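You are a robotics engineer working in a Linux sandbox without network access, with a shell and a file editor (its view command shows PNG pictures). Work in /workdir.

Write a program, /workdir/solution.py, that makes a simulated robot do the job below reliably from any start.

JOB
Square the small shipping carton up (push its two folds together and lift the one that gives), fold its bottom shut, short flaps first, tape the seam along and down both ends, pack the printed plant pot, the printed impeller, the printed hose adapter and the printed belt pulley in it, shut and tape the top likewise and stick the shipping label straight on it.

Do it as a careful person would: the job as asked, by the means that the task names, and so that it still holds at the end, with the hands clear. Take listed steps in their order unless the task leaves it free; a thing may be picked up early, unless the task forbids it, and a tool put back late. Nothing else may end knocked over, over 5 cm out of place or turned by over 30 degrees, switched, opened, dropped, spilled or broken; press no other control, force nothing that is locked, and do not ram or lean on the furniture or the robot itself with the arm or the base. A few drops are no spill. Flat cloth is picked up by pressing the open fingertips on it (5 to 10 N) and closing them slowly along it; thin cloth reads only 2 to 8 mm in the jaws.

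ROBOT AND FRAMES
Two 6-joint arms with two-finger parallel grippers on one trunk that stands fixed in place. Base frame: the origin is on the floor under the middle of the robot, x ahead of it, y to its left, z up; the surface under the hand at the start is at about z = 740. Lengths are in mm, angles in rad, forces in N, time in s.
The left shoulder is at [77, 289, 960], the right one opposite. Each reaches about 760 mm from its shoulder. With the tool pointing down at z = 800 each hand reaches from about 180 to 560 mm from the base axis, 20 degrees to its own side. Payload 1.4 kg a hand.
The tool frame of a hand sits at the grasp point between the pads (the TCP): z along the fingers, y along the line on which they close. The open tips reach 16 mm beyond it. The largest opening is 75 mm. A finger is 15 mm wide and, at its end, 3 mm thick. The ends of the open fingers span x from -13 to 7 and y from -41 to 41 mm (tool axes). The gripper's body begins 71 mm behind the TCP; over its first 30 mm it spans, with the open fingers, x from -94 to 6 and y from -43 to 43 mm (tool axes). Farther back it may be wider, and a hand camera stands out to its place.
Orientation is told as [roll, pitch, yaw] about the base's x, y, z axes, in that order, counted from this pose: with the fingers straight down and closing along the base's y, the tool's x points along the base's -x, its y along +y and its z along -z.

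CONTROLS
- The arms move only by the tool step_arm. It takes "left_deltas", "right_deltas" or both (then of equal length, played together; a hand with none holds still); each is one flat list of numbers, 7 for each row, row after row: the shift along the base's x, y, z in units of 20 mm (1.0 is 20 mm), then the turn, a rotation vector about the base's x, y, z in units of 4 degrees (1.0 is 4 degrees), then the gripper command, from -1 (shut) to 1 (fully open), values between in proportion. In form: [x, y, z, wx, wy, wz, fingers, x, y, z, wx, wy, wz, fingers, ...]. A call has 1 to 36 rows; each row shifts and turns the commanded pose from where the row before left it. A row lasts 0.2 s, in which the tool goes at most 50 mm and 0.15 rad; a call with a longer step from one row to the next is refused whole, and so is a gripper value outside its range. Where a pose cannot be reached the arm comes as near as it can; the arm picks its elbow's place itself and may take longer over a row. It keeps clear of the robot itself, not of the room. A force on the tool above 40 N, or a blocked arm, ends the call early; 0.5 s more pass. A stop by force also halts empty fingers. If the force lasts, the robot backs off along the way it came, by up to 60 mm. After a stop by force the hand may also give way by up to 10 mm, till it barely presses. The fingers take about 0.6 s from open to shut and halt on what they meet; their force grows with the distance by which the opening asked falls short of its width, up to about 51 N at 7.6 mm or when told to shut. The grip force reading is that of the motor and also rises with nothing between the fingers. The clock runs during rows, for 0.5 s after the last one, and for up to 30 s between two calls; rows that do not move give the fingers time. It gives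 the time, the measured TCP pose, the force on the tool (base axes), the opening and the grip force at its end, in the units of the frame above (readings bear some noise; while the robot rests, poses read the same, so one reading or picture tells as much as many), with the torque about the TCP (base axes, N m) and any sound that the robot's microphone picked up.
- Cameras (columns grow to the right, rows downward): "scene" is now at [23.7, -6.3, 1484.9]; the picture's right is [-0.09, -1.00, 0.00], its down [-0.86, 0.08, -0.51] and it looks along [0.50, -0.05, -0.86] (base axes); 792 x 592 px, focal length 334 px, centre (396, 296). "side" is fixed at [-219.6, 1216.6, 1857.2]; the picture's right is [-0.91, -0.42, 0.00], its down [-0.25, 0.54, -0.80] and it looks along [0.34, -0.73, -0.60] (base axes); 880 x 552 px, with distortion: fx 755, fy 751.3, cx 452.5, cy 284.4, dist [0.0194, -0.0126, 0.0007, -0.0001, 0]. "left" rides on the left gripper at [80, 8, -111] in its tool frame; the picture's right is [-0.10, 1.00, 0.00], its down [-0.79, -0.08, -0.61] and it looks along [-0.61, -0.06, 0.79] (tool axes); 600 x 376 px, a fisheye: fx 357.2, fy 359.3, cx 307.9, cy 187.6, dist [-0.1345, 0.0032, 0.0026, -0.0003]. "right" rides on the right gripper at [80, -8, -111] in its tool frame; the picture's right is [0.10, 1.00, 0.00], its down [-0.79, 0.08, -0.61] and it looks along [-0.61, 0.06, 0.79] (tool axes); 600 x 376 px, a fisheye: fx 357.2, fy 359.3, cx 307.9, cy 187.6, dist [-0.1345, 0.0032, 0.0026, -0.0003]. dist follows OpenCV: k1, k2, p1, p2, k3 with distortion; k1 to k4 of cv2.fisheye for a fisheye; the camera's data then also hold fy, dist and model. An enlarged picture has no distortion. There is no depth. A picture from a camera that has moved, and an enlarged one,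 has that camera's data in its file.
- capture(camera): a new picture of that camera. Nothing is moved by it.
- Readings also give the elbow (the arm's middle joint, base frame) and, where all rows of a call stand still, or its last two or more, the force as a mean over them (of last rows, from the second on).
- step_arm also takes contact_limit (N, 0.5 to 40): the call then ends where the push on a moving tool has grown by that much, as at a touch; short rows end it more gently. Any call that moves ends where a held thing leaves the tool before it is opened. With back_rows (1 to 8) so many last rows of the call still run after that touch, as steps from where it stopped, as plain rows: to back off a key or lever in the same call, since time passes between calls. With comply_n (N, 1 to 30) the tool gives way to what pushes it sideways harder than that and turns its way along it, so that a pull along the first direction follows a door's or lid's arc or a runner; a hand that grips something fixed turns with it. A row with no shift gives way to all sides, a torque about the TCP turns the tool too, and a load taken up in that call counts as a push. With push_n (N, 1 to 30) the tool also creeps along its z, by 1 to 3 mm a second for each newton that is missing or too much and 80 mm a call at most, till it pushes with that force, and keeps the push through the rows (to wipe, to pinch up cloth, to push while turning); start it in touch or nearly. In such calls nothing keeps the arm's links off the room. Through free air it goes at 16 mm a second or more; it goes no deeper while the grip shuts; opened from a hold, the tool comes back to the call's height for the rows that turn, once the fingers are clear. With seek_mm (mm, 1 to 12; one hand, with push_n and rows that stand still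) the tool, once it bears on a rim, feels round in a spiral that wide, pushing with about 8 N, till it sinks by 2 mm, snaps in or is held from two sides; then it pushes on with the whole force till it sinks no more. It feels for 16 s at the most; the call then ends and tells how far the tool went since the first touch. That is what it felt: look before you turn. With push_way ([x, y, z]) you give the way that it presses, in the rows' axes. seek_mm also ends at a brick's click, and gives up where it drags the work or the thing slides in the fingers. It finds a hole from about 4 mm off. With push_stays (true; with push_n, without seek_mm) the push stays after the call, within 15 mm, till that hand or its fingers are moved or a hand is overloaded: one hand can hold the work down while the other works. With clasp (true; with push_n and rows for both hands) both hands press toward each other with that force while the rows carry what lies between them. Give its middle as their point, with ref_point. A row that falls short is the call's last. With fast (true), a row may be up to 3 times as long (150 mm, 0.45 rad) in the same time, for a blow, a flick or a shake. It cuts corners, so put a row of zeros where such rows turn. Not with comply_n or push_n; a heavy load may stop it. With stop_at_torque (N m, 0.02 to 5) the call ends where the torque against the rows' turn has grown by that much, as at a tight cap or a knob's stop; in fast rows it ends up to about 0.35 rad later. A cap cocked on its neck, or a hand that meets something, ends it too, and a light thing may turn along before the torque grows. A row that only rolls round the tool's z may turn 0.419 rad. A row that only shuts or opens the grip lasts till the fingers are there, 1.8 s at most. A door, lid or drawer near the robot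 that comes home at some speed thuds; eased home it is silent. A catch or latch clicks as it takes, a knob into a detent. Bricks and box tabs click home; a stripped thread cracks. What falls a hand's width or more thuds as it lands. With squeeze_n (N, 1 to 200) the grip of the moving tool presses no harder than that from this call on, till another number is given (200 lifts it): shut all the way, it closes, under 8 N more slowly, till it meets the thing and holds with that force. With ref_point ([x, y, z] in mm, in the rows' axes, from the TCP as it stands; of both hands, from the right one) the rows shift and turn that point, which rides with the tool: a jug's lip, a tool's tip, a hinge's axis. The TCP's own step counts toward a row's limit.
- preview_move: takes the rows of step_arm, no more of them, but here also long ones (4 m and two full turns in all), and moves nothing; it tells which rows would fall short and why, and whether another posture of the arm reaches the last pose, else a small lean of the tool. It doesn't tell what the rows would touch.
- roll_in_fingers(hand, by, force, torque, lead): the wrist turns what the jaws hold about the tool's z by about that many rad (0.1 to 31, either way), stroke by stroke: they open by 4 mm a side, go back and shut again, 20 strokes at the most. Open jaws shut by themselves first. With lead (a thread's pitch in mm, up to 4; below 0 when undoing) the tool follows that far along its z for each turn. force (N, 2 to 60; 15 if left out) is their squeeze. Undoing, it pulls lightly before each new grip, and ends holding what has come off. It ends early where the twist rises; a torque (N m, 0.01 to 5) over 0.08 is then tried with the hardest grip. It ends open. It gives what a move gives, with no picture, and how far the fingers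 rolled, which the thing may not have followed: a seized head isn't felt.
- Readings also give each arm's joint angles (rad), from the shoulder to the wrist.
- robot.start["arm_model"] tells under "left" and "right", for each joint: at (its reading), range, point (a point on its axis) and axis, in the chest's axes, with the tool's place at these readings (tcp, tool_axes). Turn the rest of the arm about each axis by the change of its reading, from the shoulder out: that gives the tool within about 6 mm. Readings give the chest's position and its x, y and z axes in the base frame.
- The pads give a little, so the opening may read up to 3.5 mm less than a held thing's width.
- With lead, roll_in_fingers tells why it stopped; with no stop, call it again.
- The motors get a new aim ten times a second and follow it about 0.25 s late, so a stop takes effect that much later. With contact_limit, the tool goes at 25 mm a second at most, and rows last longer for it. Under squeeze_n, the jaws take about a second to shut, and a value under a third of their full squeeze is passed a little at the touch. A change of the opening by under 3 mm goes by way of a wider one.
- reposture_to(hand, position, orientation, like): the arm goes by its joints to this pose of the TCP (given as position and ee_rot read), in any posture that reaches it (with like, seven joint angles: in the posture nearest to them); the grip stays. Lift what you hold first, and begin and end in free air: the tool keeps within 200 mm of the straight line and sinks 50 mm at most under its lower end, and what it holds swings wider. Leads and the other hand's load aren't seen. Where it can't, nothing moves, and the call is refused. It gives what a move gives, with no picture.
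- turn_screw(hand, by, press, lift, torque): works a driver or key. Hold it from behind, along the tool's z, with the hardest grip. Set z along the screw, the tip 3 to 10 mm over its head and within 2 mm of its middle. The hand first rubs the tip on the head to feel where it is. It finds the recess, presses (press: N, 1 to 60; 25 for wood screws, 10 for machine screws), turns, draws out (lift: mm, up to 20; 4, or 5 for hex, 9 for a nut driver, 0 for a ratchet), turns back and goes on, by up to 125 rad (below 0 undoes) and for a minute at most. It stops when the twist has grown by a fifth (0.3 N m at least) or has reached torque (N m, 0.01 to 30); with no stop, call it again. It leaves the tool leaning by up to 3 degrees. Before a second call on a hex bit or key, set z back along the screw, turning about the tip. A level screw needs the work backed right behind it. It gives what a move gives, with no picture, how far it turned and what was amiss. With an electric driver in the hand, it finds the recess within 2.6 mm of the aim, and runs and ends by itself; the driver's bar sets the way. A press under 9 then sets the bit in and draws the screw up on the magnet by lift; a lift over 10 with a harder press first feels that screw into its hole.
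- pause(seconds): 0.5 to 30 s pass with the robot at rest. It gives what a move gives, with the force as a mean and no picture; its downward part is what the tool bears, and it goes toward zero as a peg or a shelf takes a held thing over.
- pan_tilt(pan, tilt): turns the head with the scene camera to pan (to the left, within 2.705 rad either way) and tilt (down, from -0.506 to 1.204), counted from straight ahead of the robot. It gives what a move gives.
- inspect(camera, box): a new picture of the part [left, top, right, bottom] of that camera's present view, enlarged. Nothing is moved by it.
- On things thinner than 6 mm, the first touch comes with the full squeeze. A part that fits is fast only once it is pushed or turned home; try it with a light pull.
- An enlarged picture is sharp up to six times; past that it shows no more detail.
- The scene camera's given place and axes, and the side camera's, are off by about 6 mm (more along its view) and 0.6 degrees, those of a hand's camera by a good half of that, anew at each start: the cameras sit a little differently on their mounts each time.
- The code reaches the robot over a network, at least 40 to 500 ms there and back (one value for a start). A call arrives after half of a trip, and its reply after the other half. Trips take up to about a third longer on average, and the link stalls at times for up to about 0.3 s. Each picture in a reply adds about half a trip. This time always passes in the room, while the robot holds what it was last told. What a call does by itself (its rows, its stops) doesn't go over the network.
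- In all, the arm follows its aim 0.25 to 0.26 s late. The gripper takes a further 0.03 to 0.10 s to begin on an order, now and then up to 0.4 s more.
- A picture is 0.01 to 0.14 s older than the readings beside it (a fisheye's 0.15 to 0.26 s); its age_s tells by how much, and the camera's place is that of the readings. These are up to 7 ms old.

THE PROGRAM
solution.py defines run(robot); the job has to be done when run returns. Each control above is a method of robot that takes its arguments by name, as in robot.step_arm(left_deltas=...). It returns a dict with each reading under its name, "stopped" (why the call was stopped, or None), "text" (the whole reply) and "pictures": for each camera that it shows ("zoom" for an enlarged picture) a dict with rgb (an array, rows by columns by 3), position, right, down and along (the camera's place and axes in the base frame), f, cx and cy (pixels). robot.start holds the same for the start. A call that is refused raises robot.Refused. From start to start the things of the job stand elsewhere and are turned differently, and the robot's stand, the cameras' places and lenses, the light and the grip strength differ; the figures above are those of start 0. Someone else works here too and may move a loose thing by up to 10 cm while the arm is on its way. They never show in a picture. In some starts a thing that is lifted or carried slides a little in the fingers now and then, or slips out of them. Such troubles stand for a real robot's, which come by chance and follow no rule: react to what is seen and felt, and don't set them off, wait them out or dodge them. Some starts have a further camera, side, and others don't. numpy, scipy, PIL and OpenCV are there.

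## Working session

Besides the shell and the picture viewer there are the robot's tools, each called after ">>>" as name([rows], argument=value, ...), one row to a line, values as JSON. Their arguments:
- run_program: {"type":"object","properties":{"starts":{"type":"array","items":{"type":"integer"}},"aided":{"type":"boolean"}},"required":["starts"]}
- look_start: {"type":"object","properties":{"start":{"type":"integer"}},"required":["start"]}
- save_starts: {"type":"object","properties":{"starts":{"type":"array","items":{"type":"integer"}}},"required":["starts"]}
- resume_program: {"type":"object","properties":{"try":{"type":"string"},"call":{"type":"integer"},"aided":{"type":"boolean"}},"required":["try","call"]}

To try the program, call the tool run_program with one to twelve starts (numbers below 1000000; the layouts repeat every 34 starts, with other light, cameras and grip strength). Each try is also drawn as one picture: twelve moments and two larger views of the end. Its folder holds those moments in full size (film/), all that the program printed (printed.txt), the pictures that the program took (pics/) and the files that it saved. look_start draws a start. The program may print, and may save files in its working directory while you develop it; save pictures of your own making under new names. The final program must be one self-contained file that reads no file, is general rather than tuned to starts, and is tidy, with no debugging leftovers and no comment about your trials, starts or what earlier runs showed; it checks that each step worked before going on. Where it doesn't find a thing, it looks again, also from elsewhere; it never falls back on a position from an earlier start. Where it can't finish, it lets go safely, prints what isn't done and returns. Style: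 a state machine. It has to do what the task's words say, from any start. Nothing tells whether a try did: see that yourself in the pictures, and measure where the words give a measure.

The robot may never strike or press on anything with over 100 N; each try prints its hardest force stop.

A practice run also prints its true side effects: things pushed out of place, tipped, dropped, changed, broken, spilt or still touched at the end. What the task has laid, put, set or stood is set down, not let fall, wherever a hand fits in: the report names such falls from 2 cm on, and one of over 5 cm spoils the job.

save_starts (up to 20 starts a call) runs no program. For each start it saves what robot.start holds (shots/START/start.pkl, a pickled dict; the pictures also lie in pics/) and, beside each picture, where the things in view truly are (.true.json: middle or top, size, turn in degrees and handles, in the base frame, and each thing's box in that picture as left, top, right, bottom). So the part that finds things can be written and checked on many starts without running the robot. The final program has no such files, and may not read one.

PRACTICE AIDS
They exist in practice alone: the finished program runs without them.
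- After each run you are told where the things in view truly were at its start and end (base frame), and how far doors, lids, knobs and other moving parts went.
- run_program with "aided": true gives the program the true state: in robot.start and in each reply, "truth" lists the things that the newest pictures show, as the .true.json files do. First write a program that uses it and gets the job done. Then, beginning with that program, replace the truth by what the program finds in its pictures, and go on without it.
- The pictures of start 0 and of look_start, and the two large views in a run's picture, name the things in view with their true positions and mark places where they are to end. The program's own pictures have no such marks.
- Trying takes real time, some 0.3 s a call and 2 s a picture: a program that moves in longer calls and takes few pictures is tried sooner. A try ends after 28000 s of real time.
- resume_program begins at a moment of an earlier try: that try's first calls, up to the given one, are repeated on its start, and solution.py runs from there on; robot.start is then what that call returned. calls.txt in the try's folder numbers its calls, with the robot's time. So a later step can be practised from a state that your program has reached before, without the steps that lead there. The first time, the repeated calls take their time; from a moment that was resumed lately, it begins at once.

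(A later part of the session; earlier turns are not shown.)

```bash
cd /workdir; sed -n 420,860p src/60_job.py
```

```text
        arms.move(12, left=[pin] * 5, right=[fold_aim(flat, angle, radius + 5, height) for angle in (125, 110, 95, 80)] + [fold_aim(flat, 62, 177, height)])
        arms.move(15, left=[pin.free().shifted(10 * Z), pin_aim(flat, -144, 42)], right=[fold_aim(flat, 55, 190)] * 2)
        self.rest(*HANDS)
        return "stand_up"

    def look_at_lying_carton(self):
        """Gives the angle at which its end walls stand."""
        view = self.carton_view()
        fits = [fit_carton(view, self.scene.carton, lambda angle: [lying_shape(angle)], [skew], 50) for skew in (10, 50, 90)]
        spot, (skew,), quality = max(fits, key=lambda fit: fit[2])
        if quality < .75:
            raise Trouble("the carton does not look as it should")
        self.scene.carton = spot
        return skew

    def square_again(self):
        """Pins the carton that stands open but leans, and pushes it past square once more."""
        arms, skew, self.retry = self.arms, self.look_at_lying_carton(), "stand_up"
        flat = self.scene.carton
        self.travel(left=pin_aim(flat, -144, 42), right=fold_aim(flat, skew - 20, 175))
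        arms.move(12, left=pin_aim(flat, -112, 22), right=fold_aim(flat, skew - 15, 125))
        height = 8 - arms.touch(left=(pin_aim(flat, -112, 8), -Z))["left"]
        pin = pin_aim(flat, -112, height).pushing(3 * flat.across - 15 * Z)
        return self.raise_fold(pin, flat, 3, [(angle, 125) for angle in (skew - 12, *steps(skew - 12, 138, 15))], min(10, 92 - skew))

    def clasp(self, quarter, share, shape, spots):
        """Presses both hands on the end walls, and gives the gap between where they bear and where the walls were seen."""
        arms, gap = self.arms, 0

        def beside(lift, *pressing):
            return {hand: clasp_aim(hand, spots[hand], quarter, share, lift - 20 * share, *pressing) for hand in HANDS}

        self.travel(**beside(25, 24))
        self.check_carton(shape)
        arms.move(15, **beside(0, 22))
        while gap > -25:
            arms.move(6, **beside(0, gap, CLASP))
            error = sum(arms.beyond(hand, arms.aim[hand]) @ spots[hand].along * SIDE[hand] for hand in HANDS) / 2
            gap += error
            if error > -3:
                return gap
        raise Trouble("the hands did not bear on the end walls")

    def carry_carton(self, quarter, shape, turned=0):
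        """Takes the carton between both hands, swings its near side up unless it is turned already, and sets it down square on."""
        arms, goal = self.arms, self.plan.square_on
        starts = {hand: by_end_wall(hand, self.scene.carton) for hand in HANDS}
        gap = self.clasp(quarter, turned, shape, starts)

        def carrying(hand, stage):
            share, lift = stage
            return clasp_aim(hand, starts[hand].towards(goal, min(1, 1.6 * share)), quarter, max(turned, share), -20 if turned else lift, gap, CLASP)

        self.scene.carton_size = (vec(-END, -TUBE, 0), vec(END, TUBE, 2 * TUBE))
        arms.move(9, 4, **together(carrying, [(0, 0), (0, 17)] + [(share, 20) for share in steps(0, 1, .17)]))
        arms.move(5, **together(carrying, [(1, -2)]))
        self.scene.carton = goal

    def unclasp(self):
        arms, along = self.arms, self.plan.square_on.along
        arms.move(10, **together(lambda hand, away: arms.aim[hand].free().shifted(SIDE[hand] * away * along + away / 2 * Z), (0, 28)))
        self.rest(*HANDS)

    def look_at_tube(self):
        """Gives the angle between the walls of the carton that stands with both ends open."""
        return self.look_at_carton(lambda angle: [tube_shape(angle)], 90)[0]

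    def true_up(self):
        """Shifts the hands that clasp the standing carton against each other, till its corners are square."""
        for _ in range(3):
            error = 91 - self.look_at_tube()
            if abs(error) < 2.5:
                break
            self.arms.move(4, **{hand: self.arms.aim[hand].shifted(SIDE[hand] * END * sin(error) * self.plan.square_on.across) for hand in HANDS})

    def stand_up(self):
        """Stands the squared carton on one of its open ends."""
        self.scene.carton, posture = find_posture(self.carton_view(), self.scene.carton, 204, 204)
        if posture == "open":
            self.scene.carton_size = (vec(-END, -FLANK, 0), vec(END, FLANK, 2 * TUBE))
            skew = self.look_at_tube()
            if abs(skew - 90) < 7:
                self.finished("square the carton up")
                return "fold_short_flaps"
            self.carry_carton(STAND_UP, [tube_shape(skew)], 1)
        else:
            skew = self.look_at_lying_carton()
            if skew < 80:
                return "align" if skew < 15 else "square_again"
            self.carry_carton(STAND_UP, [lying_shape(skew)])
        self.true_up()
        self.unclasp()
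        return "stand_up"

    def look_at_open_carton(self, short):
        """Gives the shape of the standing carton, whose short flaps are folded in by an angle, and its long flaps' angles."""
        near, far = self.look_at_carton(lambda *long: standing_shape(self.top, (short, short, *long)), 0, 0)
        return standing_shape(self.top, (short, short, near, far)), near, far

    def face_open_carton(self, short):
        """As look_at_open_carton, but shoves the carton back first if it has strayed from its station."""
        seen = self.look_at_open_carton(short)
        start, goal = self.scene.carton, self.plan.square_on
        if start.off(goal)[0] < 42 and start.off(goal)[1] < 14:
            return seen
        self.carry_carton(STAND_UP if self.top == UPSIDE_DOWN else SET_UPRIGHT, seen[0], 1)
        self.unclasp()
        return self.look_at_open_carton(short)

    # ------------------------------------------------------------ shutting a face

    def fold_short_flaps(self):
        """Folds both short flaps in, well past level, since they spring back."""
        arms, top = self.arms, self.top
        first, last = 0 if top == UPSIDE_DOWN else -15, 165
        shape, _, _ = self.face_open_carton(first)
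        carton = self.scene.carton
        self.travel(**{hand: short_flap_aim(hand, carton, top, first, 35) for hand in HANDS})
        self.check_carton(shape)
        arms.move(10, **together(lambda hand, angle: short_flap_aim(hand, carton, top, angle, 0, 1.5 + angle / 66), range(first, last + 1, 15)))
        if max(norm(arms.beyond(hand, arms.aim[hand])) for hand in HANDS) > 22:
            raise Trouble("the short flaps did not go down")
        arms.pause(8 if top == UPSIDE_DOWN else 15)
        arms.move(15, **together(lambda hand, angle: short_flap_aim(hand, carton, top, angle), range(last - 15, 59, -15)))
        arms.move(**{hand: short_flap_aim(hand, carton, top, 45, 50) for hand in HANDS})
        self.rest(*HANDS)
        return "fold_long_flaps"

    def draw_carton(self, start, goal, far):
        """Draws the open carton over the table by its far flap, which the left hand pinches."""
        self.arms.move(10, 3, left=[pinch_aim(start.towards(goal, share), self.top, far, 4, -1) for share in np.linspace(0, 1, 6)]
                       + [pinch_aim(goal, self.top, far)])
        self.scene.carton = goal

    def fold_long_flaps(self):
        """Draws the carton round by its far flap, folds both long flaps and leaves the left hand holding them down."""
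        arms, top, goal = self.arms, self.top, self.plan.taping
        shape, _, far = self.look_at_open_carton(90)
        start = self.scene.carton
        start = start.turned(max(0, SQUARE_ON + 2 - start.yaw), start.at(80, FLANK))
        self.travel(left=pinch_aim(start, top, far, opening=50).back(70))
        self.check_carton(shape)
        arms.move(15, left=pinch_aim(start, top, far))
        if not 1.2 < arms.fingers("left", SHUT) < 6:
            arms.fingers("left", 40)
            arms.move(15, left=arms.aim["left"].back(70))
            raise Trouble("the far flap was not gripped")
        self.draw_carton(start, goal, far)
        self.look_at_open_carton(90)
        carton = self.scene.carton
        pinch = pinch_aim(goal, top, far)

        def folding(hand, angle):
            push = near_flap_aim(carton, top, angle, 0, np.interp(angle, (0, 80, 90), (1, 6, 10)))
            force, at = push.loads[0]
            return push if hand == "right" else pinch.pushing(-(force @ carton.across) * carton.across, at).pushing(-5 * Z, carton.at(30))

        self.travel(right=near_flap_aim(carton, top, 0, 40))
        self.fold_near_flap(folding, carton, far)
        most = next((angle for angle in (76, 70, 64) if Sweep([("left", pinch_aim(carton, top, angle))]).cost([]) < 150), 58)
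        self.retry = "refold_long_flaps"
        arms.move(8, 4, left=[pinch_aim(carton, top, angle, 0, 5) for angle in steps(0, most, 13)])
        arms.pause(4)
        free = most - 31
        arms.move(8, 4, left=[pinch_aim(carton, top, most - 16, 0, 3), pinch_aim(carton, top, free)])
        arms.fingers("left", 22)
        arms.move(15, left=pinch_aim(carton, top, free).back(75))
        return self.hold_long_flaps(free - 8)

    def fold_near_flap(self, folding, carton, far):
        """Where a short flap that has risen again is in the near flap's way, the carton goes back to have that folded."""
        arms = self.arms
        for angles in (range(0, 51, 10), range(60, 91, 10)):
            arms.move(8, 4, **together(folding, angles))
            if norm(arms.beyond("right", arms.aim["right"])) > 21:
                self.retry = "fold_short_flaps"
                arms.move(12, left=pinch_aim(carton, self.top, far), right=arms.pose("right").back(50))
                self.rest("right")
                self.draw_carton(carton, self.plan.square_on.turned(5, self.plan.square_on.origin), far)
                raise Trouble("the near flap did not go down")

    def hold_long_flaps(self, far):
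        """Presses the far flap down from an angle; the left fingers then span the seam, and relieve the right hand."""
        arms, carton, top = self.arms, self.scene.carton, self.top
        self.scene.carton_size = (vec(-END, -FLANK, 0), vec(END, FLANK, top + 60))
        over = straddle_aim(carton, top, far, 8)
        self.travel(left=over.shifted(45 * Z))
        arms.move(12, left=over)
        arms.move(6, left=[straddle_aim(carton, top, angle, 0, np.interp(angle, (far, 90), (1, 7))) for angle in steps(far, 90, 9)])
        off = near_flap_aim(carton, top, 90)
        arms.move(8, left=straddle_aim(carton, top).pushing(-20 * Z), right=off.shifted(4 * Z))
        if not -16 < arms.beyond("left", arms.aim["left"])[2] < 14:
            raise Trouble("the long flaps did not go down")
        arms.move(right=off.shifted(12 * Z).back(60))
        self.scene.carton_size, self.hold = (vec(-END, -FLANK, 0), vec(END, FLANK, top)), arms.aim["left"]
        self.rest("right")
        self.finished("fold its bottom shut" if top == UPSIDE_DOWN else "fold its top shut")
        return "tape"

    def refold_long_flaps(self):
        """Presses the long flaps down again after the hands have had to let go of them."""
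        far, = self.look_at_carton(lambda angle: standing_shape(self.top, (90, 90, 70, angle)), 60)
        if far < 28:
            return "fold_long_flaps"
        self.scene.carton_size = (vec(-END, -FLANK, 0), vec(END, FLANK, self.top + 60))
        self.travel(right=near_flap_aim(self.scene.carton, self.top, 20, 40))
        self.arms.move(8, 4, right=[near_flap_aim(self.scene.carton, self.top, angle, 0, angle / 18) for angle in range(20, 91, 10)])
        return self.hold_long_flaps(min(far, 70) - 8)

    def look_at_shut_carton(self):
        self.look_at_carton(lambda: standing_shape(self.top))
        return self.scene.carton

    def tape(self):
        """Rolls the tape up the right end, along the seam and down the left end, and cuts it."""
        arms, top = self.arms, self.top
        carton = self.look_at_shut_carton()
        t, hold = carton.along, self.hold
        self.look_for_gun()
        self.take_gun(REVERSED_GRIP)
        grip = self.grip

        def roller(along, up, pitch, force=0 * Z):
            return roller_aim(carton, grip, along, top + up, pitch, force)

        def press(force, stages, pull=0, **left):
            """Rolls from stage to stage, and takes the place where the roller bears at each as its true one."""
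            nonlocal grip
            arms.sounds.clear()
            for stage in stages:
                for _ in range(2):
                    aim = roller(*stage, force + pull)
                    arms.move(6, 4, right=aim, **left)
                    error = arms.beyond("right", aim, aim.loads[0][1]) @ unit(force) * unit(force)
                    grip = grip._replace(position=grip.position + error @ aim.axes @ grip.axes.T)
                    if norm(error) < 6:
                        break
                if norm(error) > 14:
                    raise Trouble("the roller did not bear on the carton")
            if not any("rip" in sound for sound in arms.sounds):
                raise Trouble("no tape came off the roll")

        self.travel(speed=26, right=roller(-160, -52, -15))
        arms.pause(.5)
        grip = refine_grip(self.eyes.close_up(carton.at(-170, 0, top + 20), 220), arms.pose("right"), grip) or grip
        arms.move(8, right=roller(-135, -52, -15))
        press(7 * t, [(-125, -52, -15), (-125, -17, -15)], left=hold.pushing(-4 * t))
        arms.move(6, right=roller(-135, -17, -15), left=hold)
        arms.move(8, right=[roller(-135, 22, -15), roller(-104, 20, -15)])
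        press(-9 * Z, [(-104, 12, -15), (-41, 12, -15)])
        self.hold, self.retry = None, "refold_long_flaps"
        arms.move(10, left=[hold.free(), hold.free().shifted(68 * Z + 40 * t)])
        self.rest("left")
        press(-9 * Z, [(25, 12, 5), (65, 12, 28), (99, 12, 48)])
        pitch = 45 + top / 10
        arms.move(8, right=[roller(99, 12, 48), roller(101, 28, 50), roller(138, 24, 55), roller(140, -15, pitch)])
        self.travel(left=steady_aim(carton, top + 12).back(30))
        depth = arms.touch(left=(steady_aim(carton, top + 3), -Z))["left"]
        steady = steady_aim(carton, top + 3 - depth, 15)
        arms.move(8, left=steady_aim(carton, top + 3 - depth, 8))
        arms.move(8, left=steady, right=roller(133, -15, pitch))
        press(-7 * t, [(125, -15, pitch), (125, -58, pitch - 5)], -2 * Z, left=steady.pushing(3.5 * t))
        self.retry = "check_tape"
        arms.move(6, right=roller(141, -50, pitch - 5), left=steady)
        arms.move(15, left=[steady.free(), steady.shifted(12 * Z).back(40)])
        self.rest("left")
        arms.move(10, right=[roller(150, -20, 50), roller(160, 60, 35)])
        self.lay_gun(self.plan.parking)
        self.rest("right")
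        return "check_tape"

    def check_tape(self):
        self.retry = "refold_long_flaps"
        carton = self.look_at_shut_carton()
        if taped_share(self.carton_view(), carton, self.top) < .8:
            raise Trouble("the tape does not cover the seam")
        self.finished("tape its bottom" if self.top == UPSIDE_DOWN else "tape its top")
        return "turn_over" if self.top == UPSIDE_DOWN else "return_gun"

    def turn_over(self):
        """Brings the carton round to where both hands can take it, and turns it by quarters till it is open at the top."""
        scene, goal = self.scene, self.plan.square_on
        scene.carton, name = find_posture(self.carton_view(), scene.carton, 168, 168)
        low, high, quarter = POSTURES[name]
        scene.carton_size, shape = (low, high), [corners(low, high)]
        self.look_at_carton(lambda: shape)
        if name == "open":
            self.top = UPRIGHT
            return "spread_flaps"
        if scene.carton.off(goal)[0] > 40 or scene.carton.off(goal)[1] > 12:
            self.slide(goal, slide_aim, high[2], shape)
        else:
            self.carry_carton(quarter, shape)
            self.unclasp()
        return "turn_over"

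    # ------------------------------------------------------------ packing

    def spread_flaps(self):
        """Folds the short top flaps outward, to let the hands in."""
        arms = self.arms
        shape, _, _ = self.face_open_carton(0)
        carton = self.scene.carton
        self.travel(**{hand: spread_aim(hand, carton, 0, 22, 0, 120) for hand in HANDS})
        self.check_carton(shape)
        arms.move(12, **{hand: spread_aim(hand, carton, 0, 22) for hand in HANDS})
        arms.move(8, **together(lambda hand, angle: spread_aim(hand, carton, angle, 0, .8 + angle / 12), (0, 12, 24, 36)))
        arms.pause(4)
        arms.move(12, **together(lambda hand, stage: spread_aim(hand, carton, *stage), [(20,), (5,), (0, 10, 0, 120)]))
        self.scene.carton_size = (vec(-END - 20, -FLANK, 0), vec(END + 20, FLANK, UPRIGHT + FLAP))
        self.rest(*HANDS)
        return "pack"

    def pack(self):
        """Stands the next part on the carton's floor."""
        arms, part = self.arms, next((part for part in PARTS if part not in self.packed), None)
        if not part:
            self.finished("pack the parts")
            return "fold_short_flaps"
        hand, slot = part.hand, SLOTS[part]
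        shape, near, far = self.face_open_carton(-SPREAD)
        carton = self.scene.carton
        if best_grasp(hand, part, self.scene.parts[part], (slot.tilt,), self.scene.boxes(part))[2] > 500:
            self.set_aside(part)
        self.pick(hand, part, (slot.tilt,))
        middle = FLAP * (sin(near) - sin(far)) / 2
        way_in = [slot_aim(part, carton, slot.entry, middle, height) for height in (200, 120, 75)]
        self.travel(speed=28, **{hand: way_in[0]})
        arms.settle(hand)
        self.check_carton(shape)
        self.check_carried()
        arms.move(12, **{hand: way_in[1:] + [slot_aim(part, carton, slot.entry, 0, slot.height + 8), slot_aim(part, carton, slot.along, slot.across, slot.height)]})
        self.set_down(hand, slot_aim(part, carton, slot.along, slot.across, 10))
        self.packed.append(part)
        clear = [slot_aim(part, carton, slot.along, .85 * slot.across, 42), slot_aim(part, carton, slot.entry, .3 * slot.across, 66)]
        arms.move(15, **{hand: clear + way_in[::-1]})
        self.rest(hand)
        return "pack"

    # ------------------------------------------------------------ finishing

    def return_gun(self):
        self.look_for_gun()
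        distance, angle = self.scene.gun.off(self.gun_home or self.scene.gun)
        if distance < 22 and angle < 14:
            self.finished("put the tape gun back")
            return "fetch_label"
        self.carry_gun(self.gun_home)
        return "return_gun"

    def fetch_label(self):
        """Pinches the label's free end and peels it off its feeder."""
        arms, label = self.arms, self.look_for_label()
        skew, tilt = best_label_grip(label, self.scene.boxes("feeder"))
        for depth in (16, 23, 30):
            grip = label_aim(label, LABEL_HEIGHT, skew, tilt, depth)
            self.travel(left=grip.back(depth + 28).opened(36))
            arms.settle("left")
            arms.move(8, left=arms.aim["left"].shifted((depth + 28) * grip.axes[:, 2]))
            if arms.fingers("left", SHUT) > .15:
                break
            arms.fingers("left", 36)
            arms.move(10, left=grip.back(depth + 28))
        else:
            raise Trouble("the label was not gripped")
        arms.move(6, left=[grip.shifted(back * label.along + up * Z) for back, up in ((18, 8), (60, 32), (85, 85))])
        self.skew, self.retry, arms.burden["left"] = skew, "stick_label", label_burden(skew)
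        arms.move(12, left=grip.shifted(85 * label.along + 130 * Z))
        return "stick_label"

    def stick_label(self):
        """Checks how the label hangs, lays it on the carton, and presses it on from its far end as the left hand lets go."""
        if self.skew is None:
            return "fetch_label"
        arms, carton, skew = self.arms, self.look_at_shut_carton(), self.skew

        def holding(spot, height, back=0, tilt=35):
            return label_aim(Spot(*spot.at(back)[:2], spot.yaw), UPRIGHT + height, skew, tilt)

        shown = Spot(*self.eyes.camera.on_level(self.eyes.camera.pixels(carton.at(0, 0, UPRIGHT)), TABLE + UPRIGHT + 65)[:2], carton.yaw)
        self.travel(speed=22, left=holding(shown, 85, 0, 5))
        self.check_carton(standing_shape(UPRIGHT))
        seen = refine_label(self.eyes.close_up(carton.at(0, 0, UPRIGHT), 170), carton, shown, 86, 5)
        if not seen:
            raise Trouble("the label is not in the hand")
        goal = label_goal(carton)
        askew = wrap(seen.yaw - shown.yaw)
        held = Spot(*(goal.origin + shown.origin - seen.origin)[:2], goal.yaw).turned(np.clip(askew, -1.5, 1.5) - askew, goal.origin)
        arms.move(10, 4, left=[holding(held, 110, 0, 20), holding(held, 100)])
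        arms.move(5, left=holding(held, 19))
        self.skew, arms.burden["left"], self.retry = None, None, "smooth_label"
        label = self.look_at_label() or goal
        with suppress(Trouble):
            self.travel(right=smoothing_aim(label, -38, UPRIGHT + 40))
            self.smooth(label, -38, 8)
        arms.fingers("left", 8)
        arms.move(4, left=[holding(held, *stage) for stage in ((21, 12), (33, 22, 40), (48, 32, 45), (68, 42, 50), (103, 50, 55))])
        self.rest("left")
        arms.move(10, right=[arms.aim["right"].free(), arms.aim["right"].free().shifted(35 * Z)])
        return "smooth_label"

    def look_at_label(self):
        carton = self.scene.carton
        return refine_label(self.eyes.close_up(carton.at(0, 0, UPRIGHT), 170), carton, label_goal(carton))

    def smooth_label(self):
        arms = self.arms
        self.rest("right")
        self.look_at_carton(lambda: standing_shape(UPRIGHT), least=.6)
        label = self.look_at_label()
        if not label:
            raise Trouble("the label is not on the carton")
        self.travel(right=smoothing_aim(label, 0, UPRIGHT + 35))
        for along in (0, 38):
            arms.move(10, right=smoothing_aim(label, along, UPRIGHT + 30))
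            self.smooth(label, along, 7)
            arms.move(10, right=[arms.aim["right"].free(), arms.aim["right"].free().shifted(35 * Z)])
        self.rest("right")
        label = self.look_at_label()
        if not label:
            raise Trouble("the label did not stay on the carton")
        if label.off(self.scene.carton)[1] < 8:
            self.finished("stick the label on")
        return "done"

    def smooth(self, label, along, force):
        height = UPRIGHT + 4 - self.arms.touch(right=(smoothing_aim(label, along, UPRIGHT + 4), -Z))["right"]
        self.arms.move(8, right=smoothing_aim(label, along, height, force))


def run(robot):
    Job(robot).run()
```

```bash
cd /workdir; cat src/40_poses.py; cat src/10_things.py
```

```text
# ---------------------------------------------------------------- the poses of each manoeuvre

SQUARE_ON, ASLANT = 90.0, 135.0           # the seam's heading for two-handed work, and for taping
SPREAD = 12                               # how far the short top flaps stand out for packing


def outward(hand, point):
    """The level direction from a shoulder to a point."""
    return unit(level(point - (60, 300 * SIDE[hand], 0)))


def from_above(hand, point, least_tilt):
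    """The shut fingertips at a point, with the tool leaning away from its shoulder, the more the farther off that is."""
    way, tilt = outward(hand, point), (norm(level(point - (60, 300 * SIDE[hand], 0))) - 330) / 6
    return fingertip(point, axes(leaning(way, float(np.clip(tilt, least_tilt, 46))), -way), SHUT)


def drag_aim(hand, flat, height):
    return from_above(hand, flat.at(70 if hand == "left" else -190, 0, height), 5)


def pin_aim(flat, across, height):
    """The left fingertips, which slip in between the near flaps and hold the lower one down."""
    way = heading(flat.yaw - 107)
    return fingertip(flat.at(-20, across, height), axes(leaning(way, 33), cross(Z, way)), SHUT)


def hold_aim(flat, height):
    """The right fingertips on the far flaps, opposite the left ones."""
    return from_above("right", flat.at(-15, 88, height), 30)


def fold_aim(flat, angle, radius=150, height=3):
    """The right fingertips on the fold that gives, with the end wall raised to an angle."""
    lean = .3 + .25 * float(np.clip((angle - 60) / 40, 0, 1))
    tool = axes(.1 * flat.across + lean * flat.along - (1.02 - .4 * lean) * Z, -flat.across)
    return fingertip(flat.at(-112 - radius * cos(angle), -30, height + radius * sin(angle)), tool, SHUT)


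# A quarter turn about the seam's direction, near side up. From the middle of the walls, as the carton is before: how far it
# reaches down and away from the robot, and where the fingertips go (away, up). They are open, and so turn it with them.
Quarter = namedtuple("Quarter", "below beyond axle")
STAND_UP = Quarter(FLANK, TUBE, (0, 22))
LAY_DOWN = Quarter(TUBE, FLANK, (-12, -6))
SET_UPRIGHT = Quarter(FLANK, WALL / 2 + 3, (-6, 12))

# The ways in which the carton with the taped bottom can be: the box that it fills, and the turn that it needs next.
Posture = namedtuple("Posture", "low high quarter")
POSTURES = {"upside down": Posture((-END, -FLANK, 0), (END, FLANK, UPSIDE_DOWN), LAY_DOWN),
            "lying": Posture((-END, -WALL / 2 - 4, 0), (END, TUBE, 2 * FLANK), SET_UPRIGHT),
            "backwards": Posture((-END, -TUBE, 0), (END, WALL / 2 + 4, 2 * FLANK), STAND_UP),
            "open": Posture((-END, -FLANK, 0), (END, FLANK, UPRIGHT + FLAP), None)}


def by_end_wall(hand, carton):
    """The spot at which a carton that stood square on would have its end wall, on a hand's side, in the same place."""
    return carton.turned(SQUARE_ON - carton.yaw, carton.at(SIDE[hand] * END))


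def clasp_aim(hand, carton, quarter, share, lift=0, gap=0, force=0):
    """The fingertips on an end wall, part of the way through a quarter turn."""
    inward, turn = -SIDE[hand] * carton.along, rot(carton.along, 90 * share)
    tool = axes(cos(51) * leaning(carton.across, 56 - 80 * share) + sin(51) * inward, inward)
    height = quarter.beyond * sin(90 * share) + quarter.below * cos(90 * share) + lift
    point = carton.at(SIDE[hand] * (END + gap), 0, height) + turn @ (quarter.axle[0] * carton.across + quarter.axle[1] * Z)
    return fingertip(point, tool, 62).pushing(force * inward)


def slide_aim(hand, carton, height):
    """The shut fingertips on the squared carton's upper side, to slide it about."""
    return from_above(hand, carton.at(SIDE[hand] * 88, 0, height), 32)


def short_flap_aim(hand, carton, top, angle, gap=0, force=0, radius=50):
    out = SIDE[hand] * carton.along
    up_the_flap, off_the_flap = cos(angle) * Z - sin(angle) * out, cos(angle) * out + sin(angle) * Z
    point = carton.at(SIDE[hand] * 108.5, 0, top - 8) + radius * up_the_flap + (6 + gap) * off_the_flap
    tilt = float(np.interp(angle, (0, 75, 115, 165), (50, 25, 25, 8)))
    return fingertip(point, axes(leaning(-out, tilt), out), SHUT).pushing(-force * off_the_flap)


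def spread_aim(hand, carton, angle, gap=0, force=0, radius=55):
    """The shut fingertips inside a short top flap, which is folded out by an angle."""
    out = SIDE[hand] * carton.along
    up_the_flap, onto_the_flap = cos(angle) * Z + sin(angle) * out, cos(angle) * out - sin(angle) * Z
    point = carton.at(SIDE[hand] * 108.5, 0, UPRIGHT - 8) + radius * up_the_flap - (6 + gap) * onto_the_flap
    return fingertip(point, axes(leaning(carton.across, 12), -carton.across), SHUT).pushing(force * onto_the_flap)


def pinch_aim(carton, top, angle=0, lift=0, down=0, opening=None):
    """The left fingers round the end of the far long flap, which is folded in by an angle."""
    t, n = carton.along, carton.across
    up_the_flap = cos(angle) * Z - sin(angle) * n
    tool = axes(-sin(62) * t - cos(62) * up_the_flap, cos(62) * t - sin(62) * up_the_flap)
    aim = Aim(carton.at(80, 74.5, top - 4 + lift) + 50 * up_the_flap, tool, (), opening)
    return aim.pushing(-down * Z, carton.at(30))


def near_flap_aim(carton, top, angle, gap=0, force=0):
    n = carton.across
    up_the_flap, off_the_flap = cos(angle) * Z + sin(angle) * n, sin(angle) * Z - cos(angle) * n
    point = carton.at(-35, -74.5, top - 4) + np.interp(angle, (30, 70), (52, 58)) * up_the_flap + (4 + gap) * off_the_flap
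    return fingertip(point, axes(leaning(n, 55 - angle / 3) + .25 * carton.along, -n), SHUT).pushing(-force * off_the_flap)


def straddle_aim(carton, top, angle=90, gap=0, force=0):
    """The left fingertips, one over each long flap; the far flap is folded in by an angle."""
    n = carton.across
    up_the_flap, off_the_flap = cos(angle) * Z - sin(angle) * n, sin(angle) * Z + cos(angle) * n
    point = carton.at(70, 74.5, top - 4) + 46 * up_the_flap + (5 + gap) * off_the_flap
    return fingertip(point - 31 * n, axes(leaning(-carton.along, 27), -Z), 60).pushing(-force * off_the_flap, point)


def steady_aim(carton, top, force=0):
    """The left fingertips on the top beside the tape, clear of the tape gun at the left end."""
    way = heading(carton.yaw - 202)
    return fingertip(carton.at(32, 40, top), axes(leaning(way, 39), -way), SHUT).pushing(-force * Z)


# A grip on the tape gun's handle: the tool's pose in the gun's frame. The gun is fetched by a plain one and
# works by the reversed one, with the hand's camera towards the roll.
PLAIN_GRIPS = {tilt: Aim(vec(-80, -17, -4), axes(leaning(X, tilt), -X)) for tilt in (0, 12, 24, 36)}
REVERSED_GRIP = Aim(vec(-42, -17, -4), axes(leaning(X, 10), X))


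def gun_grip_aim(gun, grip, lift=0, opening=None):
    return Aim(gun.put(grip.position + (GUN_HALF + lift) * Z), gun.axes @ grip.axes, (), opening)


def gun_burden(grip):
    spheres = np.column_stack([(GUN_SPHERES[:, :3] - grip.position) @ grip.axes, GUN_SPHERES[:, 3]])
    return Burden(spheres, 5.0, (vec(25, -5, -3) - grip.position) @ grip.axes)


def roller_aim(carton, grip, along, height, pitch, force=np.zeros(3), across=0):
    """The hand's pose that puts the roller's axis square across the seam; at pitch 0 the gun points straight down."""
    t = carton.along
    x, y = leaning(-t, pitch), -leaning(t, 90 - pitch)
    gun = np.column_stack([x, y, cross(x, y)])
    point = carton.at(along, across, height)
    return Aim(point + gun @ (grip.position - ROLLER), gun @ grip.axes).pushing(force, point)


def part_aim(part, spot, way, tilt, height=0, opening=None):
    """The fingers round a part, the tool leaning along a way with its camera trailing."""
    return Aim(spot.at(0, 0, height + part.grip + TIP * cos(tilt)), axes(leaning(way, tilt), -way), (), opening)


def part_burden(part, tilt):
    radius, height = part_size(part)
    down = vec(sin(tilt), 0, cos(tilt))
    return Burden(np.r_[down * (part.grip + TIP * cos(tilt) - height / 2), radius + 3][None], 0, np.zeros(3))


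TILTS = (8, 20, 35, 47)                   # at more than the last, the hand's camera would meet the table

# Where each part goes in the carton, how far the tool leans so that the hand fits in, where the hand enters, and at
# what height it moves aside. The places are a little too far out: the hand then nudges the carton, and so is at its wall.
Slot = namedtuple("Slot", "along across tilt entry height")
SLOTS = {IMPELLER: Slot(-84, 24, 40, -60, 26), PULLEY: Slot(84, -24, 40, 61, 26),
         ADAPTER: Slot(33, 25, 14, 25, 42), POT: Slot(-26, -25, 11, -19, 52)}
FLOOR = 7.0


def slot_aim(part, carton, along, across, height):
    """The hand with a part, so high over the carton's floor. High up it leans more, which lengthens its reach."""
    tilt = max(SLOTS[part].tilt, np.interp(height, (75, 120, 200), (11, 24, 38)))
    return part_aim(part, Spot(*carton.at(along, across)[:2], 0), -SIDE[part.hand] * carton.along, tilt, FLOOR + height)


def label_goal(carton):
    return Spot(*carton.at(0, -18)[:2], carton.yaw)


def label_aim(label, height, skew, tilt, depth=13, opening=None):
    """The left fingers above and below the label's free end, at an angle to its length; the label dips by the tilt."""
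    way = heading(label.yaw + 180 + skew)
    tool = rot(label.across, tilt) @ axes(way, cross(Z, way))
    return fingertip(label.at(LABEL_LENGTH / 2, 0, height) + depth * way, tool, opening)


def label_burden(skew):
    return Burden(np.r_[rot(Y, -skew) @ vec(0, 0, 45), 50][None], 0, np.zeros(3))


def smoothing_aim(label, along, height, force=0):
    """The right fingertips on the label's middle line."""
    way = heading(label.yaw - 50)
    return fingertip(label.at(along, 0, height), axes(leaning(way, 35), -way), SHUT).pushing(-force * Z)


# ---------------------------------------------------------------- the shapes of things, each in its own frame

class Box:
    """An obstacle: a box between two corners, in the frame of a spot, optionally leaning back."""

    def __init__(self, spot, low, high, lean=0):
        self.axes = spot.axes @ rot(Y, lean)
        self.centre = spot.origin + self.axes @ (vec(low) + vec(high)) / 2
        self.half = (vec(high) - vec(low)) / 2

    def corners(self):
        return self.centre + corners(-self.half, self.half) @ self.axes.T


def clearance(spheres, boxes):
    """The least distance between the spheres and the boxes; negative where they overlap."""
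    if not boxes:
        return 999.0
    local = (spheres[:, :3] - vec([b.centre for b in boxes])[:, None]) @ vec([b.axes for b in boxes])
    out = np.abs(local) - vec([b.half for b in boxes])[:, None]
    distance = np.sqrt((np.maximum(out, 0) ** 2).sum(2)) + np.minimum(out.max(2), 0)
    return float((distance - spheres[:, 3]).min())


def separation(a, b):
    """The least distance between two sets of spheres."""
    return float((np.sqrt(((a[:, None, :3] - b[:, :3]) ** 2).sum(2)) - a[:, None, 3] - b[:, 3]).min())


ORIGIN = Spot(0, 0, 0)
PLATE_BACK, PLATE_FRONT, PLATE_SIDE, PLATE_TOP = -72.6, 153.7, 408.2, 893.0
TRUNK = [Box(ORIGIN, (PLATE_BACK, -PLATE_SIDE, 85), (PLATE_FRONT, PLATE_SIDE, PLATE_TOP - TABLE)),
         Box(ORIGIN, (-70, -30, 0), (-10, 30, 700)), Box(ORIGIN, (-70, -70, 690), (50, 70, 850))]

# A part is a stack of drums (radius, bottom, top); it is gripped with the fingertips at grip height.
Part = namedtuple("Part", "name colour hand drums grip")
POT = Part("plant pot", "purple", "left", ((20.5, 0, 8), (23, 8, 17), (25.5, 17, 40), (24, 40, 48)), 22)
IMPELLER = Part("impeller", "red", "left", ((27, 0, 4), (25, 4, 20), (8, 20, 26)), 3)
ADAPTER = Part("hose adapter", "green", "right", ((22.5, 0, 18), (25, 18, 22), (16, 22, 38)), 6)
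PULLEY = Part("belt pulley", "yellow", "right", ((23, 0, 3), (20, 3, 19), (23, 19, 22)), 6)
PARTS = (IMPELLER, PULLEY, ADAPTER, POT)


def part_size(part):
    return max(d[0] for d in part.drums), part.drums[-1][2]


def part_box(part, spot):
    radius, height = part_size(part)
    return Box(spot, (-radius, -radius, 0), (radius, radius, height))


# The tape gun lies on its side, x towards its roller; its own frame has z = 0 in the middle of the tape's width.
GUN_HALF = 29.0
GUN_ROLL = drum(33, 11, 51, -23, 26)
GUN_HANDLE = corners((-149, -26, -16), (-25, -8, 13))
GUN_ROLLER = drum(140, -49, 11, -24, 24)
ROLLER = vec(142, -51, 0)
GUN_TAPE = np.vstack([drum(142, -51, 12, -23, 24), drum(66, 20, 8, -23, 24)])
GUN_SPHERES = np.vstack([beads((-138, -17, 0), (-30, -17, 0), 18, 6), np.c_[ring(33, 11, 0, 24, 6), np.full(6, 34)],
                         [(100, -22, 0, 28), (140, -47, -14, 16), (140, -47, 14, 16)]])


def gun_boxes(spot):
    return [Box(spot, (-153, -30, 0), (-20, -4, 48)), Box(spot, (-22, -47, 0), (90, 63, 60)),
            Box(spot, (90, -63, 0), (154, -5, 58))]


# The feeder's x points to the label's free end.
FEEDER = corners((-59, -60, 0), (59, 60, 75))
LABEL_LENGTH, LABEL_WIDTH, LABEL_HEIGHT, LABEL_AHEAD = 114.0, 76.0, 75.0, 26.0
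LABEL = corners((-LABEL_LENGTH / 2, -LABEL_WIDTH / 2, 0), (LABEL_LENGTH / 2, LABEL_WIDTH / 2, 0))


def feeder_boxes(spot):
    return [Box(spot, (-59, -60, 0), (59, 60, 76)), Box(spot, (59, -39, 60), (84, 39, 78))]


# The instruction board leans back along its x; it is known by its brown pictures (to the left, up, radius).
BOARD_LEAN = 25
BOARD_PICTURES = ((148, 226, 28), (50, 228, 32), (-48, 228, 30), (-147, 228, 33), (148, 140, 35), (50, 142, 38),
                  (-49, 132, 34), (100, 52, 39), (-99, 50, 42))


def board_pictures(spot, grown=0):
    return [spot.put(ring(up, left, 0, radius + grown)[:, ::-1] @ rot(Y, BOARD_LEAN).T) for left, up, radius in BOARD_PICTURES]


def board_box(spot):
    return Box(spot, (0, -212, 0), (90, 212, 300), BOARD_LEAN)


# The carton's x runs along its seam. Flat, its spot is the middle of the lower long wall.
END, FLANK, WALL, FLAP = 113.0, 77.0, 104.0, 75.0
TUBE = WALL / 2 + FLAP
UPSIDE_DOWN, UPRIGHT = 181.0, 108.0       # the height of the shut upper face, standing on the open flaps or on the bottom
FLAT_LOW, FLAT_HIGH, FLAT_SLOT = vec(-261, -TUBE, 0), vec(111, TUBE, 11), -42.0


def lying_shape(skew):
    """The carton on its long wall, with the end walls at an angle: 0 is flat and 90 is square."""
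    top = vec(-150 * cos(skew), 0, max(150 * sin(skew) + 3, 11))
    low = corners((-END + 1, -TUBE, 0), (END - 1, TUBE, 0))[::2]
    return np.vstack([low, low + top])


def tube_shape(skew):
    """The carton on an open end, with the end walls at an angle to the long ones."""
    return corners((-END, -FLANK, 0), (END, FLANK, 2 * TUBE)) @ vec(X, (cos(skew), sin(skew), 0), Z)


def standing_shape(top, flaps=()):
    """The walls, and the upper flaps (left, right, near, far) folded in by their angles."""
    bodies = [corners((-END, -FLANK, 0), (END, FLANK, top - 3))]
    for angle, out, hinge, width in zip(flaps, (X, -X, Y, -Y), (END - 3, END - 3, FLANK, FLANK), (71, 71, 110, 110)):
        edge = hinge * out + (top - 4) * Z + width * np.outer((1, -1), cross(Z, out))
        bodies.append(np.vstack([edge, edge + FLAP * (cos(angle) * Z - sin(angle) * out)]))
    return bodies


def room_boxes(bench):
    """The walls, the door beside the bench, and the next job's things beyond the yellow line."""
    return [Box(bench, (-900, -1200, -200), (700, -1010, 900)), Box(bench, (-900, -1200, -200), (-80, -905, 900)),
            Box(bench, (630, -1200, -200), (800, 900, 900)), Box(bench, (70, 40, 0), (300, 150, 45)),
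            Box(bench, (50, 150, 0), (330, 700, 95)), Box(Spot(*bench.at(370, -220)[:2], bench.yaw), (0, -215, 0), (90, 215, 300), BOARD_LEAN)]


def table_box(bench):
    return Box(bench, (0, -1010, -40), (630, 900, 0))


def cloud(spot, low, high):
    """Points, as spheres of no size, that fill the lower and the upper face of a box."""
    x, y = (np.linspace(a, b, math.ceil((b - a) / 38) + 1) for a, b in zip(low[:2], high[:2]))
    return spot.put(np.stack(np.meshgrid(x, y, (low[2], high[2]), [0.]), -1).reshape(-1, 4))
```

```bash
cd /workdir; grep -n "^def \|^class \|^    def " src/20_vision.py; sed -n '/^def taped_share/,/^def /p' src/20_vision.py; ./lg 087 start9 "== tape" | grep -v "tou |\|reach_rou\|resync" | sed 's/ [bflr][btw]=.*//' | sed -n 1,75p | cut -c1-150
```

```text
12:class View:
15:    def __init__(self, picture, mount=np.zeros(6), white=None):
27:    def pixels(self, points):
31:    def on_level(self, pixels, z):
36:    def sample(self, image, points):
41:    def find_white(self):
51:    def colour(self, *names):
62:    def silhouette(self, bodies):
70:    def hide(self, bodies):
73:    def hide_spheres(self, spheres, grown=10):
80:    def evidence(self, mask, neutral=None):
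85:    def blobs(self, mask, z, least_area):
96:class Match:
99:    def __init__(self, view, model, *evidences):
102:    def score(self, values):
106:    def best(self, guesses, step):
114:    def quality(self, values):
120:    def spill(self, values):
128:def find_mount(pictures):
156:def find_bench(view):
178:def work_top(bench, height=0):
183:def find_gun(view, bench):
188:    def model(v):
200:def refine_gun(view, gun, height=None):
202:    def model(v):
211:def refine_grip(view, tool, grip):
213:    def model(v):
223:def part_match(view, part, mask):
229:def find_part(view, part, bench):
240:def refine_part(view, part, spot, height=None):
256:def find_board(view, bench):
263:def find_flat(view, bench):
281:def find_label(view, bench):
299:def refine_label(view, carton, label, height=1, dip=0):
304:    def model(v):
316:def fit_carton(view, guess, shape, extra=(), reach=0):
325:def find_posture(view, guess, depth, height):
339:def taped_share(view, carton, top):
347:class Eyes:
350:    def __init__(self, robot, arms):
354:    def picture(self, pan, tilt):
360:    def calibrate(self):
366:    def view(self, picture):
372:    def overview(self):
375:    def close_up(self, point, half):
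384:    def from_hand(self, hand):
def taped_share(view, carton, top):
    """The share of the seam on which the deeper colour of the tape shows."""
    view.colour()
    lines = [[(along, across, top - 3) for along in range(-95, 96, 5)] for across in (-54, 0, 54)]
    near, seam, far = np.nan_to_num(view.sample(view.hsv[1], carton.put(lines)))
    return float((seam > np.median([near, far]) + .1).mean())


class Eyes:
    """The head's camera, corrected by its mount's error, and the hands' cameras."""

    def __init__(self, robot, arms):
        self.robot, self.arms = robot, arms
        self.mount, self.white, self.camera = np.zeros(6), None, None

    def picture(self, pan, tilt):
        self.arms.note(self.robot.pan_tilt(pan=pan, tilt=tilt))
        picture = self.robot.capture(camera="scene")["pictures"]["scene"]
        self.camera = View(picture)
        return picture

    def calibrate(self):
        pictures = [self.picture(0, tilt) for tilt in (1.2, 1.05)]
        self.mount = find_mount(pictures)
        self.white = View(pictures[-1], self.mount).find_white()
        return self.view(pictures[-1])

    def view(self, picture):
        view = View(picture, self.mount, self.white)
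        for hand in HANDS:
            view.hide_spheres(self.arms.spheres(hand))
        return view

    def overview(self):
        return self.view(self.robot.capture(camera="scene")["pictures"]["scene"])

    def close_up(self, point, half):
        """An enlarged picture that reaches so many mm to either side of a point."""
        rows, columns = self.camera.size
        wide = min(half * self.camera.focal[0] / ((point - self.camera.position) @ self.camera.axes[:, 2]), columns / 2)
        reach = vec(wide, wide * rows / columns)
        middle = np.clip(self.camera.pixels(point), reach, vec(columns, rows) - reach)
        box = [int(v) for v in (*(middle - reach), *(middle + reach))]
        return self.view(self.robot.inspect(camera="scene", box=box)["pictures"]["zoom"])

    def from_hand(self, hand):
        self.arms.pause(.5)
        view = View(self.robot.inspect(camera=hand, box=[60, 38, 540, 338])["pictures"]["zoom"])
        colours = view.rgb[::4, ::4].reshape(-1, 3)
        plain = colours[(colours.min(1) > .72 * colours.max(1)) & (colours.max(1) > 70)]
        view.white = np.median(plain, 0) if len(plain) > 200 else self.white
        return view


=== /workdir/runs/087_start9
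== tape call 159
   > fit_carton #160 447,-82,137 [] q0.96 | C 389,-141,866 y-42.0 t90 in 440,-83,911
   > find_gun #161 463,-502,-132 | None
   > find_gun #162 464,-501,-132 | None
   > refine_gun #165 473,-504,-129 from 464,-501,-132 | 468,-501,769 y-131.0 t0
   > refine_gun #174 468,-504,-129 from 473,-504,-129 | 468,-501,769 y-131.0 t0
#177 352s take_gun:316 fin |r 481,-463,753 e1,1,-2 F3,0,0 w21.8
#178 354s take_gun:321 tak |r 481,-464,826 e1,0,-2 F-1,0,-6 w21.8
#179 360s tape:662 tra |r 639,-229,1038 e5,2,2 F4,0,-3 w21.8
   > refine_grip #181 [0.  1.6 0. ]
#182 363s tape:665 tap |r 620,-214,1039 e6,0,2 F8,0,-3 w21.8
#183 366s tape:666 pre |l 391,-41,917 e6,6,-5 F-2,4,19 w60.1 |r 611,-207,1042 e3,0,6 F9,-6,-4 w21.8
#184 368s tape:666 pre |l 391,-41,917 e6,6,-5 F-2,4,18 w60.1 |r 613,-208,1067 e1,2,-3 F5,-4,-7 w21.8
##  tape: no tape came off the roll
== recover call 184
#186 371s let_go:95 let |l 390,-39,917 e5,8,-5 F0,0,19 w60.1
   ! heard: rip
#187 374s draw_back:118 dra |r 611,-214,1112 e4,2,-2 F-4,0,-10 w21.8
   ! heard: snap
#188 379s lay_gun:325 tra |r 480,-465,826 e4,1,7 F-6,2,-4 w21.8
#189 381s lay_gun:326 lay |r 480,-466,771 e4,0,7 F1,1,-3 w21.8
#190 382s lay_gun:327 lay |r 480,-466,756 e4,0,7 F-1,1,-3 w21.8
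#191 384s lay_gun:329 lay |r 479,-466,753 e3,0,4 F14,-1,-1 w21.8
#192 385s lay_gun:330 fin |r 479,-465,752 e3,1,4 F3,0,1 w55.8
#193 387s lay_gun:331 lay |r 475,-465,826 e-1,1,-3 F-12,2,-2 w55.8
#194 390s let_go:104 tra |r 395,-301,1220 e1,-1,0 F1,-2,0 w55.8
== tape call 195
   > fit_carton #196 446,-82,137 [] q0.97 | C 389,-140,866 y-42.0 t90 in 441,-83,911
   > find_gun #197 460,-501,-133 | None
   > find_gun #198 461,-501,-133 | None
   > refine_gun #201 469,-504,-130 from 461,-501,-133 | 465,-501,769 y-132.0 t0
   > refine_gun #209 466,-503,-130 from 469,-504,-130 | 465,-501,769 y-132.0 t0
#212 407s take_gun:316 fin |r 480,-463,757 e1,0,0 F0,0,0 w21.8
#213 410s take_gun:321 tak |r 476,-463,825 e-2,-1,-4 F-8,2,-6 w21.8
#214 416s tape:662 tra |r 637,-231,1036 e4,-1,0 F4,-1,-5 w21.8
   > refine_grip #216 [ 0.  -0.6  0. ]
#217 418s tape:665 tap |r 619,-215,1037 e5,-2,0 F4,-1,-3 w21.8
#218 421s tape:666 pre |l 391,-41,917 e6,6,-5 F-3,4,17 w60.1 |r 610,-209,1040 e3,-1,4 F9,-6,-4 w21.8
   ! heard: rip
#219 423s tape:666 pre |l 391,-41,917 e6,6,-5 F-2,4,17 w60.1 |r 612,-209,1067 e0,0,-3 F1,-4,-7 w21.8
#220 426s tape:667 tap |l 390,-40,917 e5,8,-5 F1,0,18 w60.1 |r 618,-216,1075 e2,-1,4 F-3,1,-5 w21.8
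#221 429s tape:668 tap |r 598,-197,1110 e5,-2,2 F5,-1,-1 w21.8
   ! heard: rip
#222 431s tape:669 pre |r 598,-196,1102 e6,-3,1 F1,0,4 w21.8
#223 434s tape:669 pre |r 557,-158,1107 e17,-8,2 F7,-2,5 w21.8
#224 438s tape:671 tap |l 357,-22,986 e1,-1,-4 F2,0,-4 w59.7
#225 442s tape:672 tra |l 394,298,1220 e0,-2,0 F1,-1,3 w59.7
   ! heard: snap, rip, rip, rip
#226 447s tape:673 pre |r 461,-67,1132 e14,-1,10 F1,-1,3 w21.8
#227 448s tape:673 pre |r 460,-68,1131 e7,-4,0 F-1,-1,1 w21.8
   ! heard: rip, rip
#228 453s tape:673 pre |r 371,14,1128 e3,-1,5 F1,0,4 w21.8
   ! heard: rip, rip
#229 457s tape:673 pre |r 299,77,1096 e-2,-5,-1 F1,-1,6 w21.8
#230 463s tape:675 tap |r 240,136,1034 e1,2,4 F0,-1,-2 w21.8
#231 466s tape:676 tra |l 442,-11,961 e1,2,5 F-10,5,-4 w0.0
#234 471s tape:679 tap |l 453,-32,919 e3,-1,-1 F3,-2,8 w0.0
#235 472s tape:680 tap |l 452,-29,916 e2,2,-4 F4,-3,14 w0.0 |r 243,132,1031 e-1,1,2 F0,3,-5 w21.8
   ! heard: rip
#236 475s tape:681 pre |l 451,-29,916 e1,1,-5 F5,-4,14 w0.0 |r 249,122,1029 e-2,-8,3 F-7,6,-3 w21.8
   ! heard: rip
#237 477s tape:681 pre |l 451,-29,915 e1,2,-5 F4,-2,13 w0.0 |r 259,117,1008 e0,2,8 F-6,6,-4 w21.8
#238 479s tape:683 tap |l 451,-29,916 e2,1,-4 F3,-1,15 w0.0 |r 248,128,1011 e3,1,4 F0,-3,-5 w21.8
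#239 482s tape:684 tap |l 437,-11,958 e-1,-3,-6 F-1,2,-2 w0.0
#240 485s tape:685 tra |l 394,296,1223 e0,-4,3 F2,1,6 w0.0
#241 490s tape:686 tap |r 283,97,1166 e3,2,2 F-2,0,-7 w21.8
   ! heard: snap
#242 497s lay_gun:325 tra |r 478,-469,823 e2,-3,4 F-16,5,-5 w21.8
#243 499s lay_gun:326 lay |r 479,-469,770 e3,-3,6 F-1,0,-1 w21.8
#244 500s lay_gun:327 lay |r 479,-469,757 e3,-3,8 F-1,1,-3 w21.8
#245 502s lay_gun:329 lay |r 480,-468,756 e4,-2,7 F3,0,4 w21.8
#246 503s lay_gun:330 fin |r 479,-468,754 e3,-2,6 F-1,0,2 w55.8
#247 505s lay_gun:331 lay |r 476,-465,824 e0,1,-5 F12,-2,-2 w55.8
#248 508s tape:688 tra |r 396,-305,1218 e2,-5,-2 F2,1,6 w55.8
```

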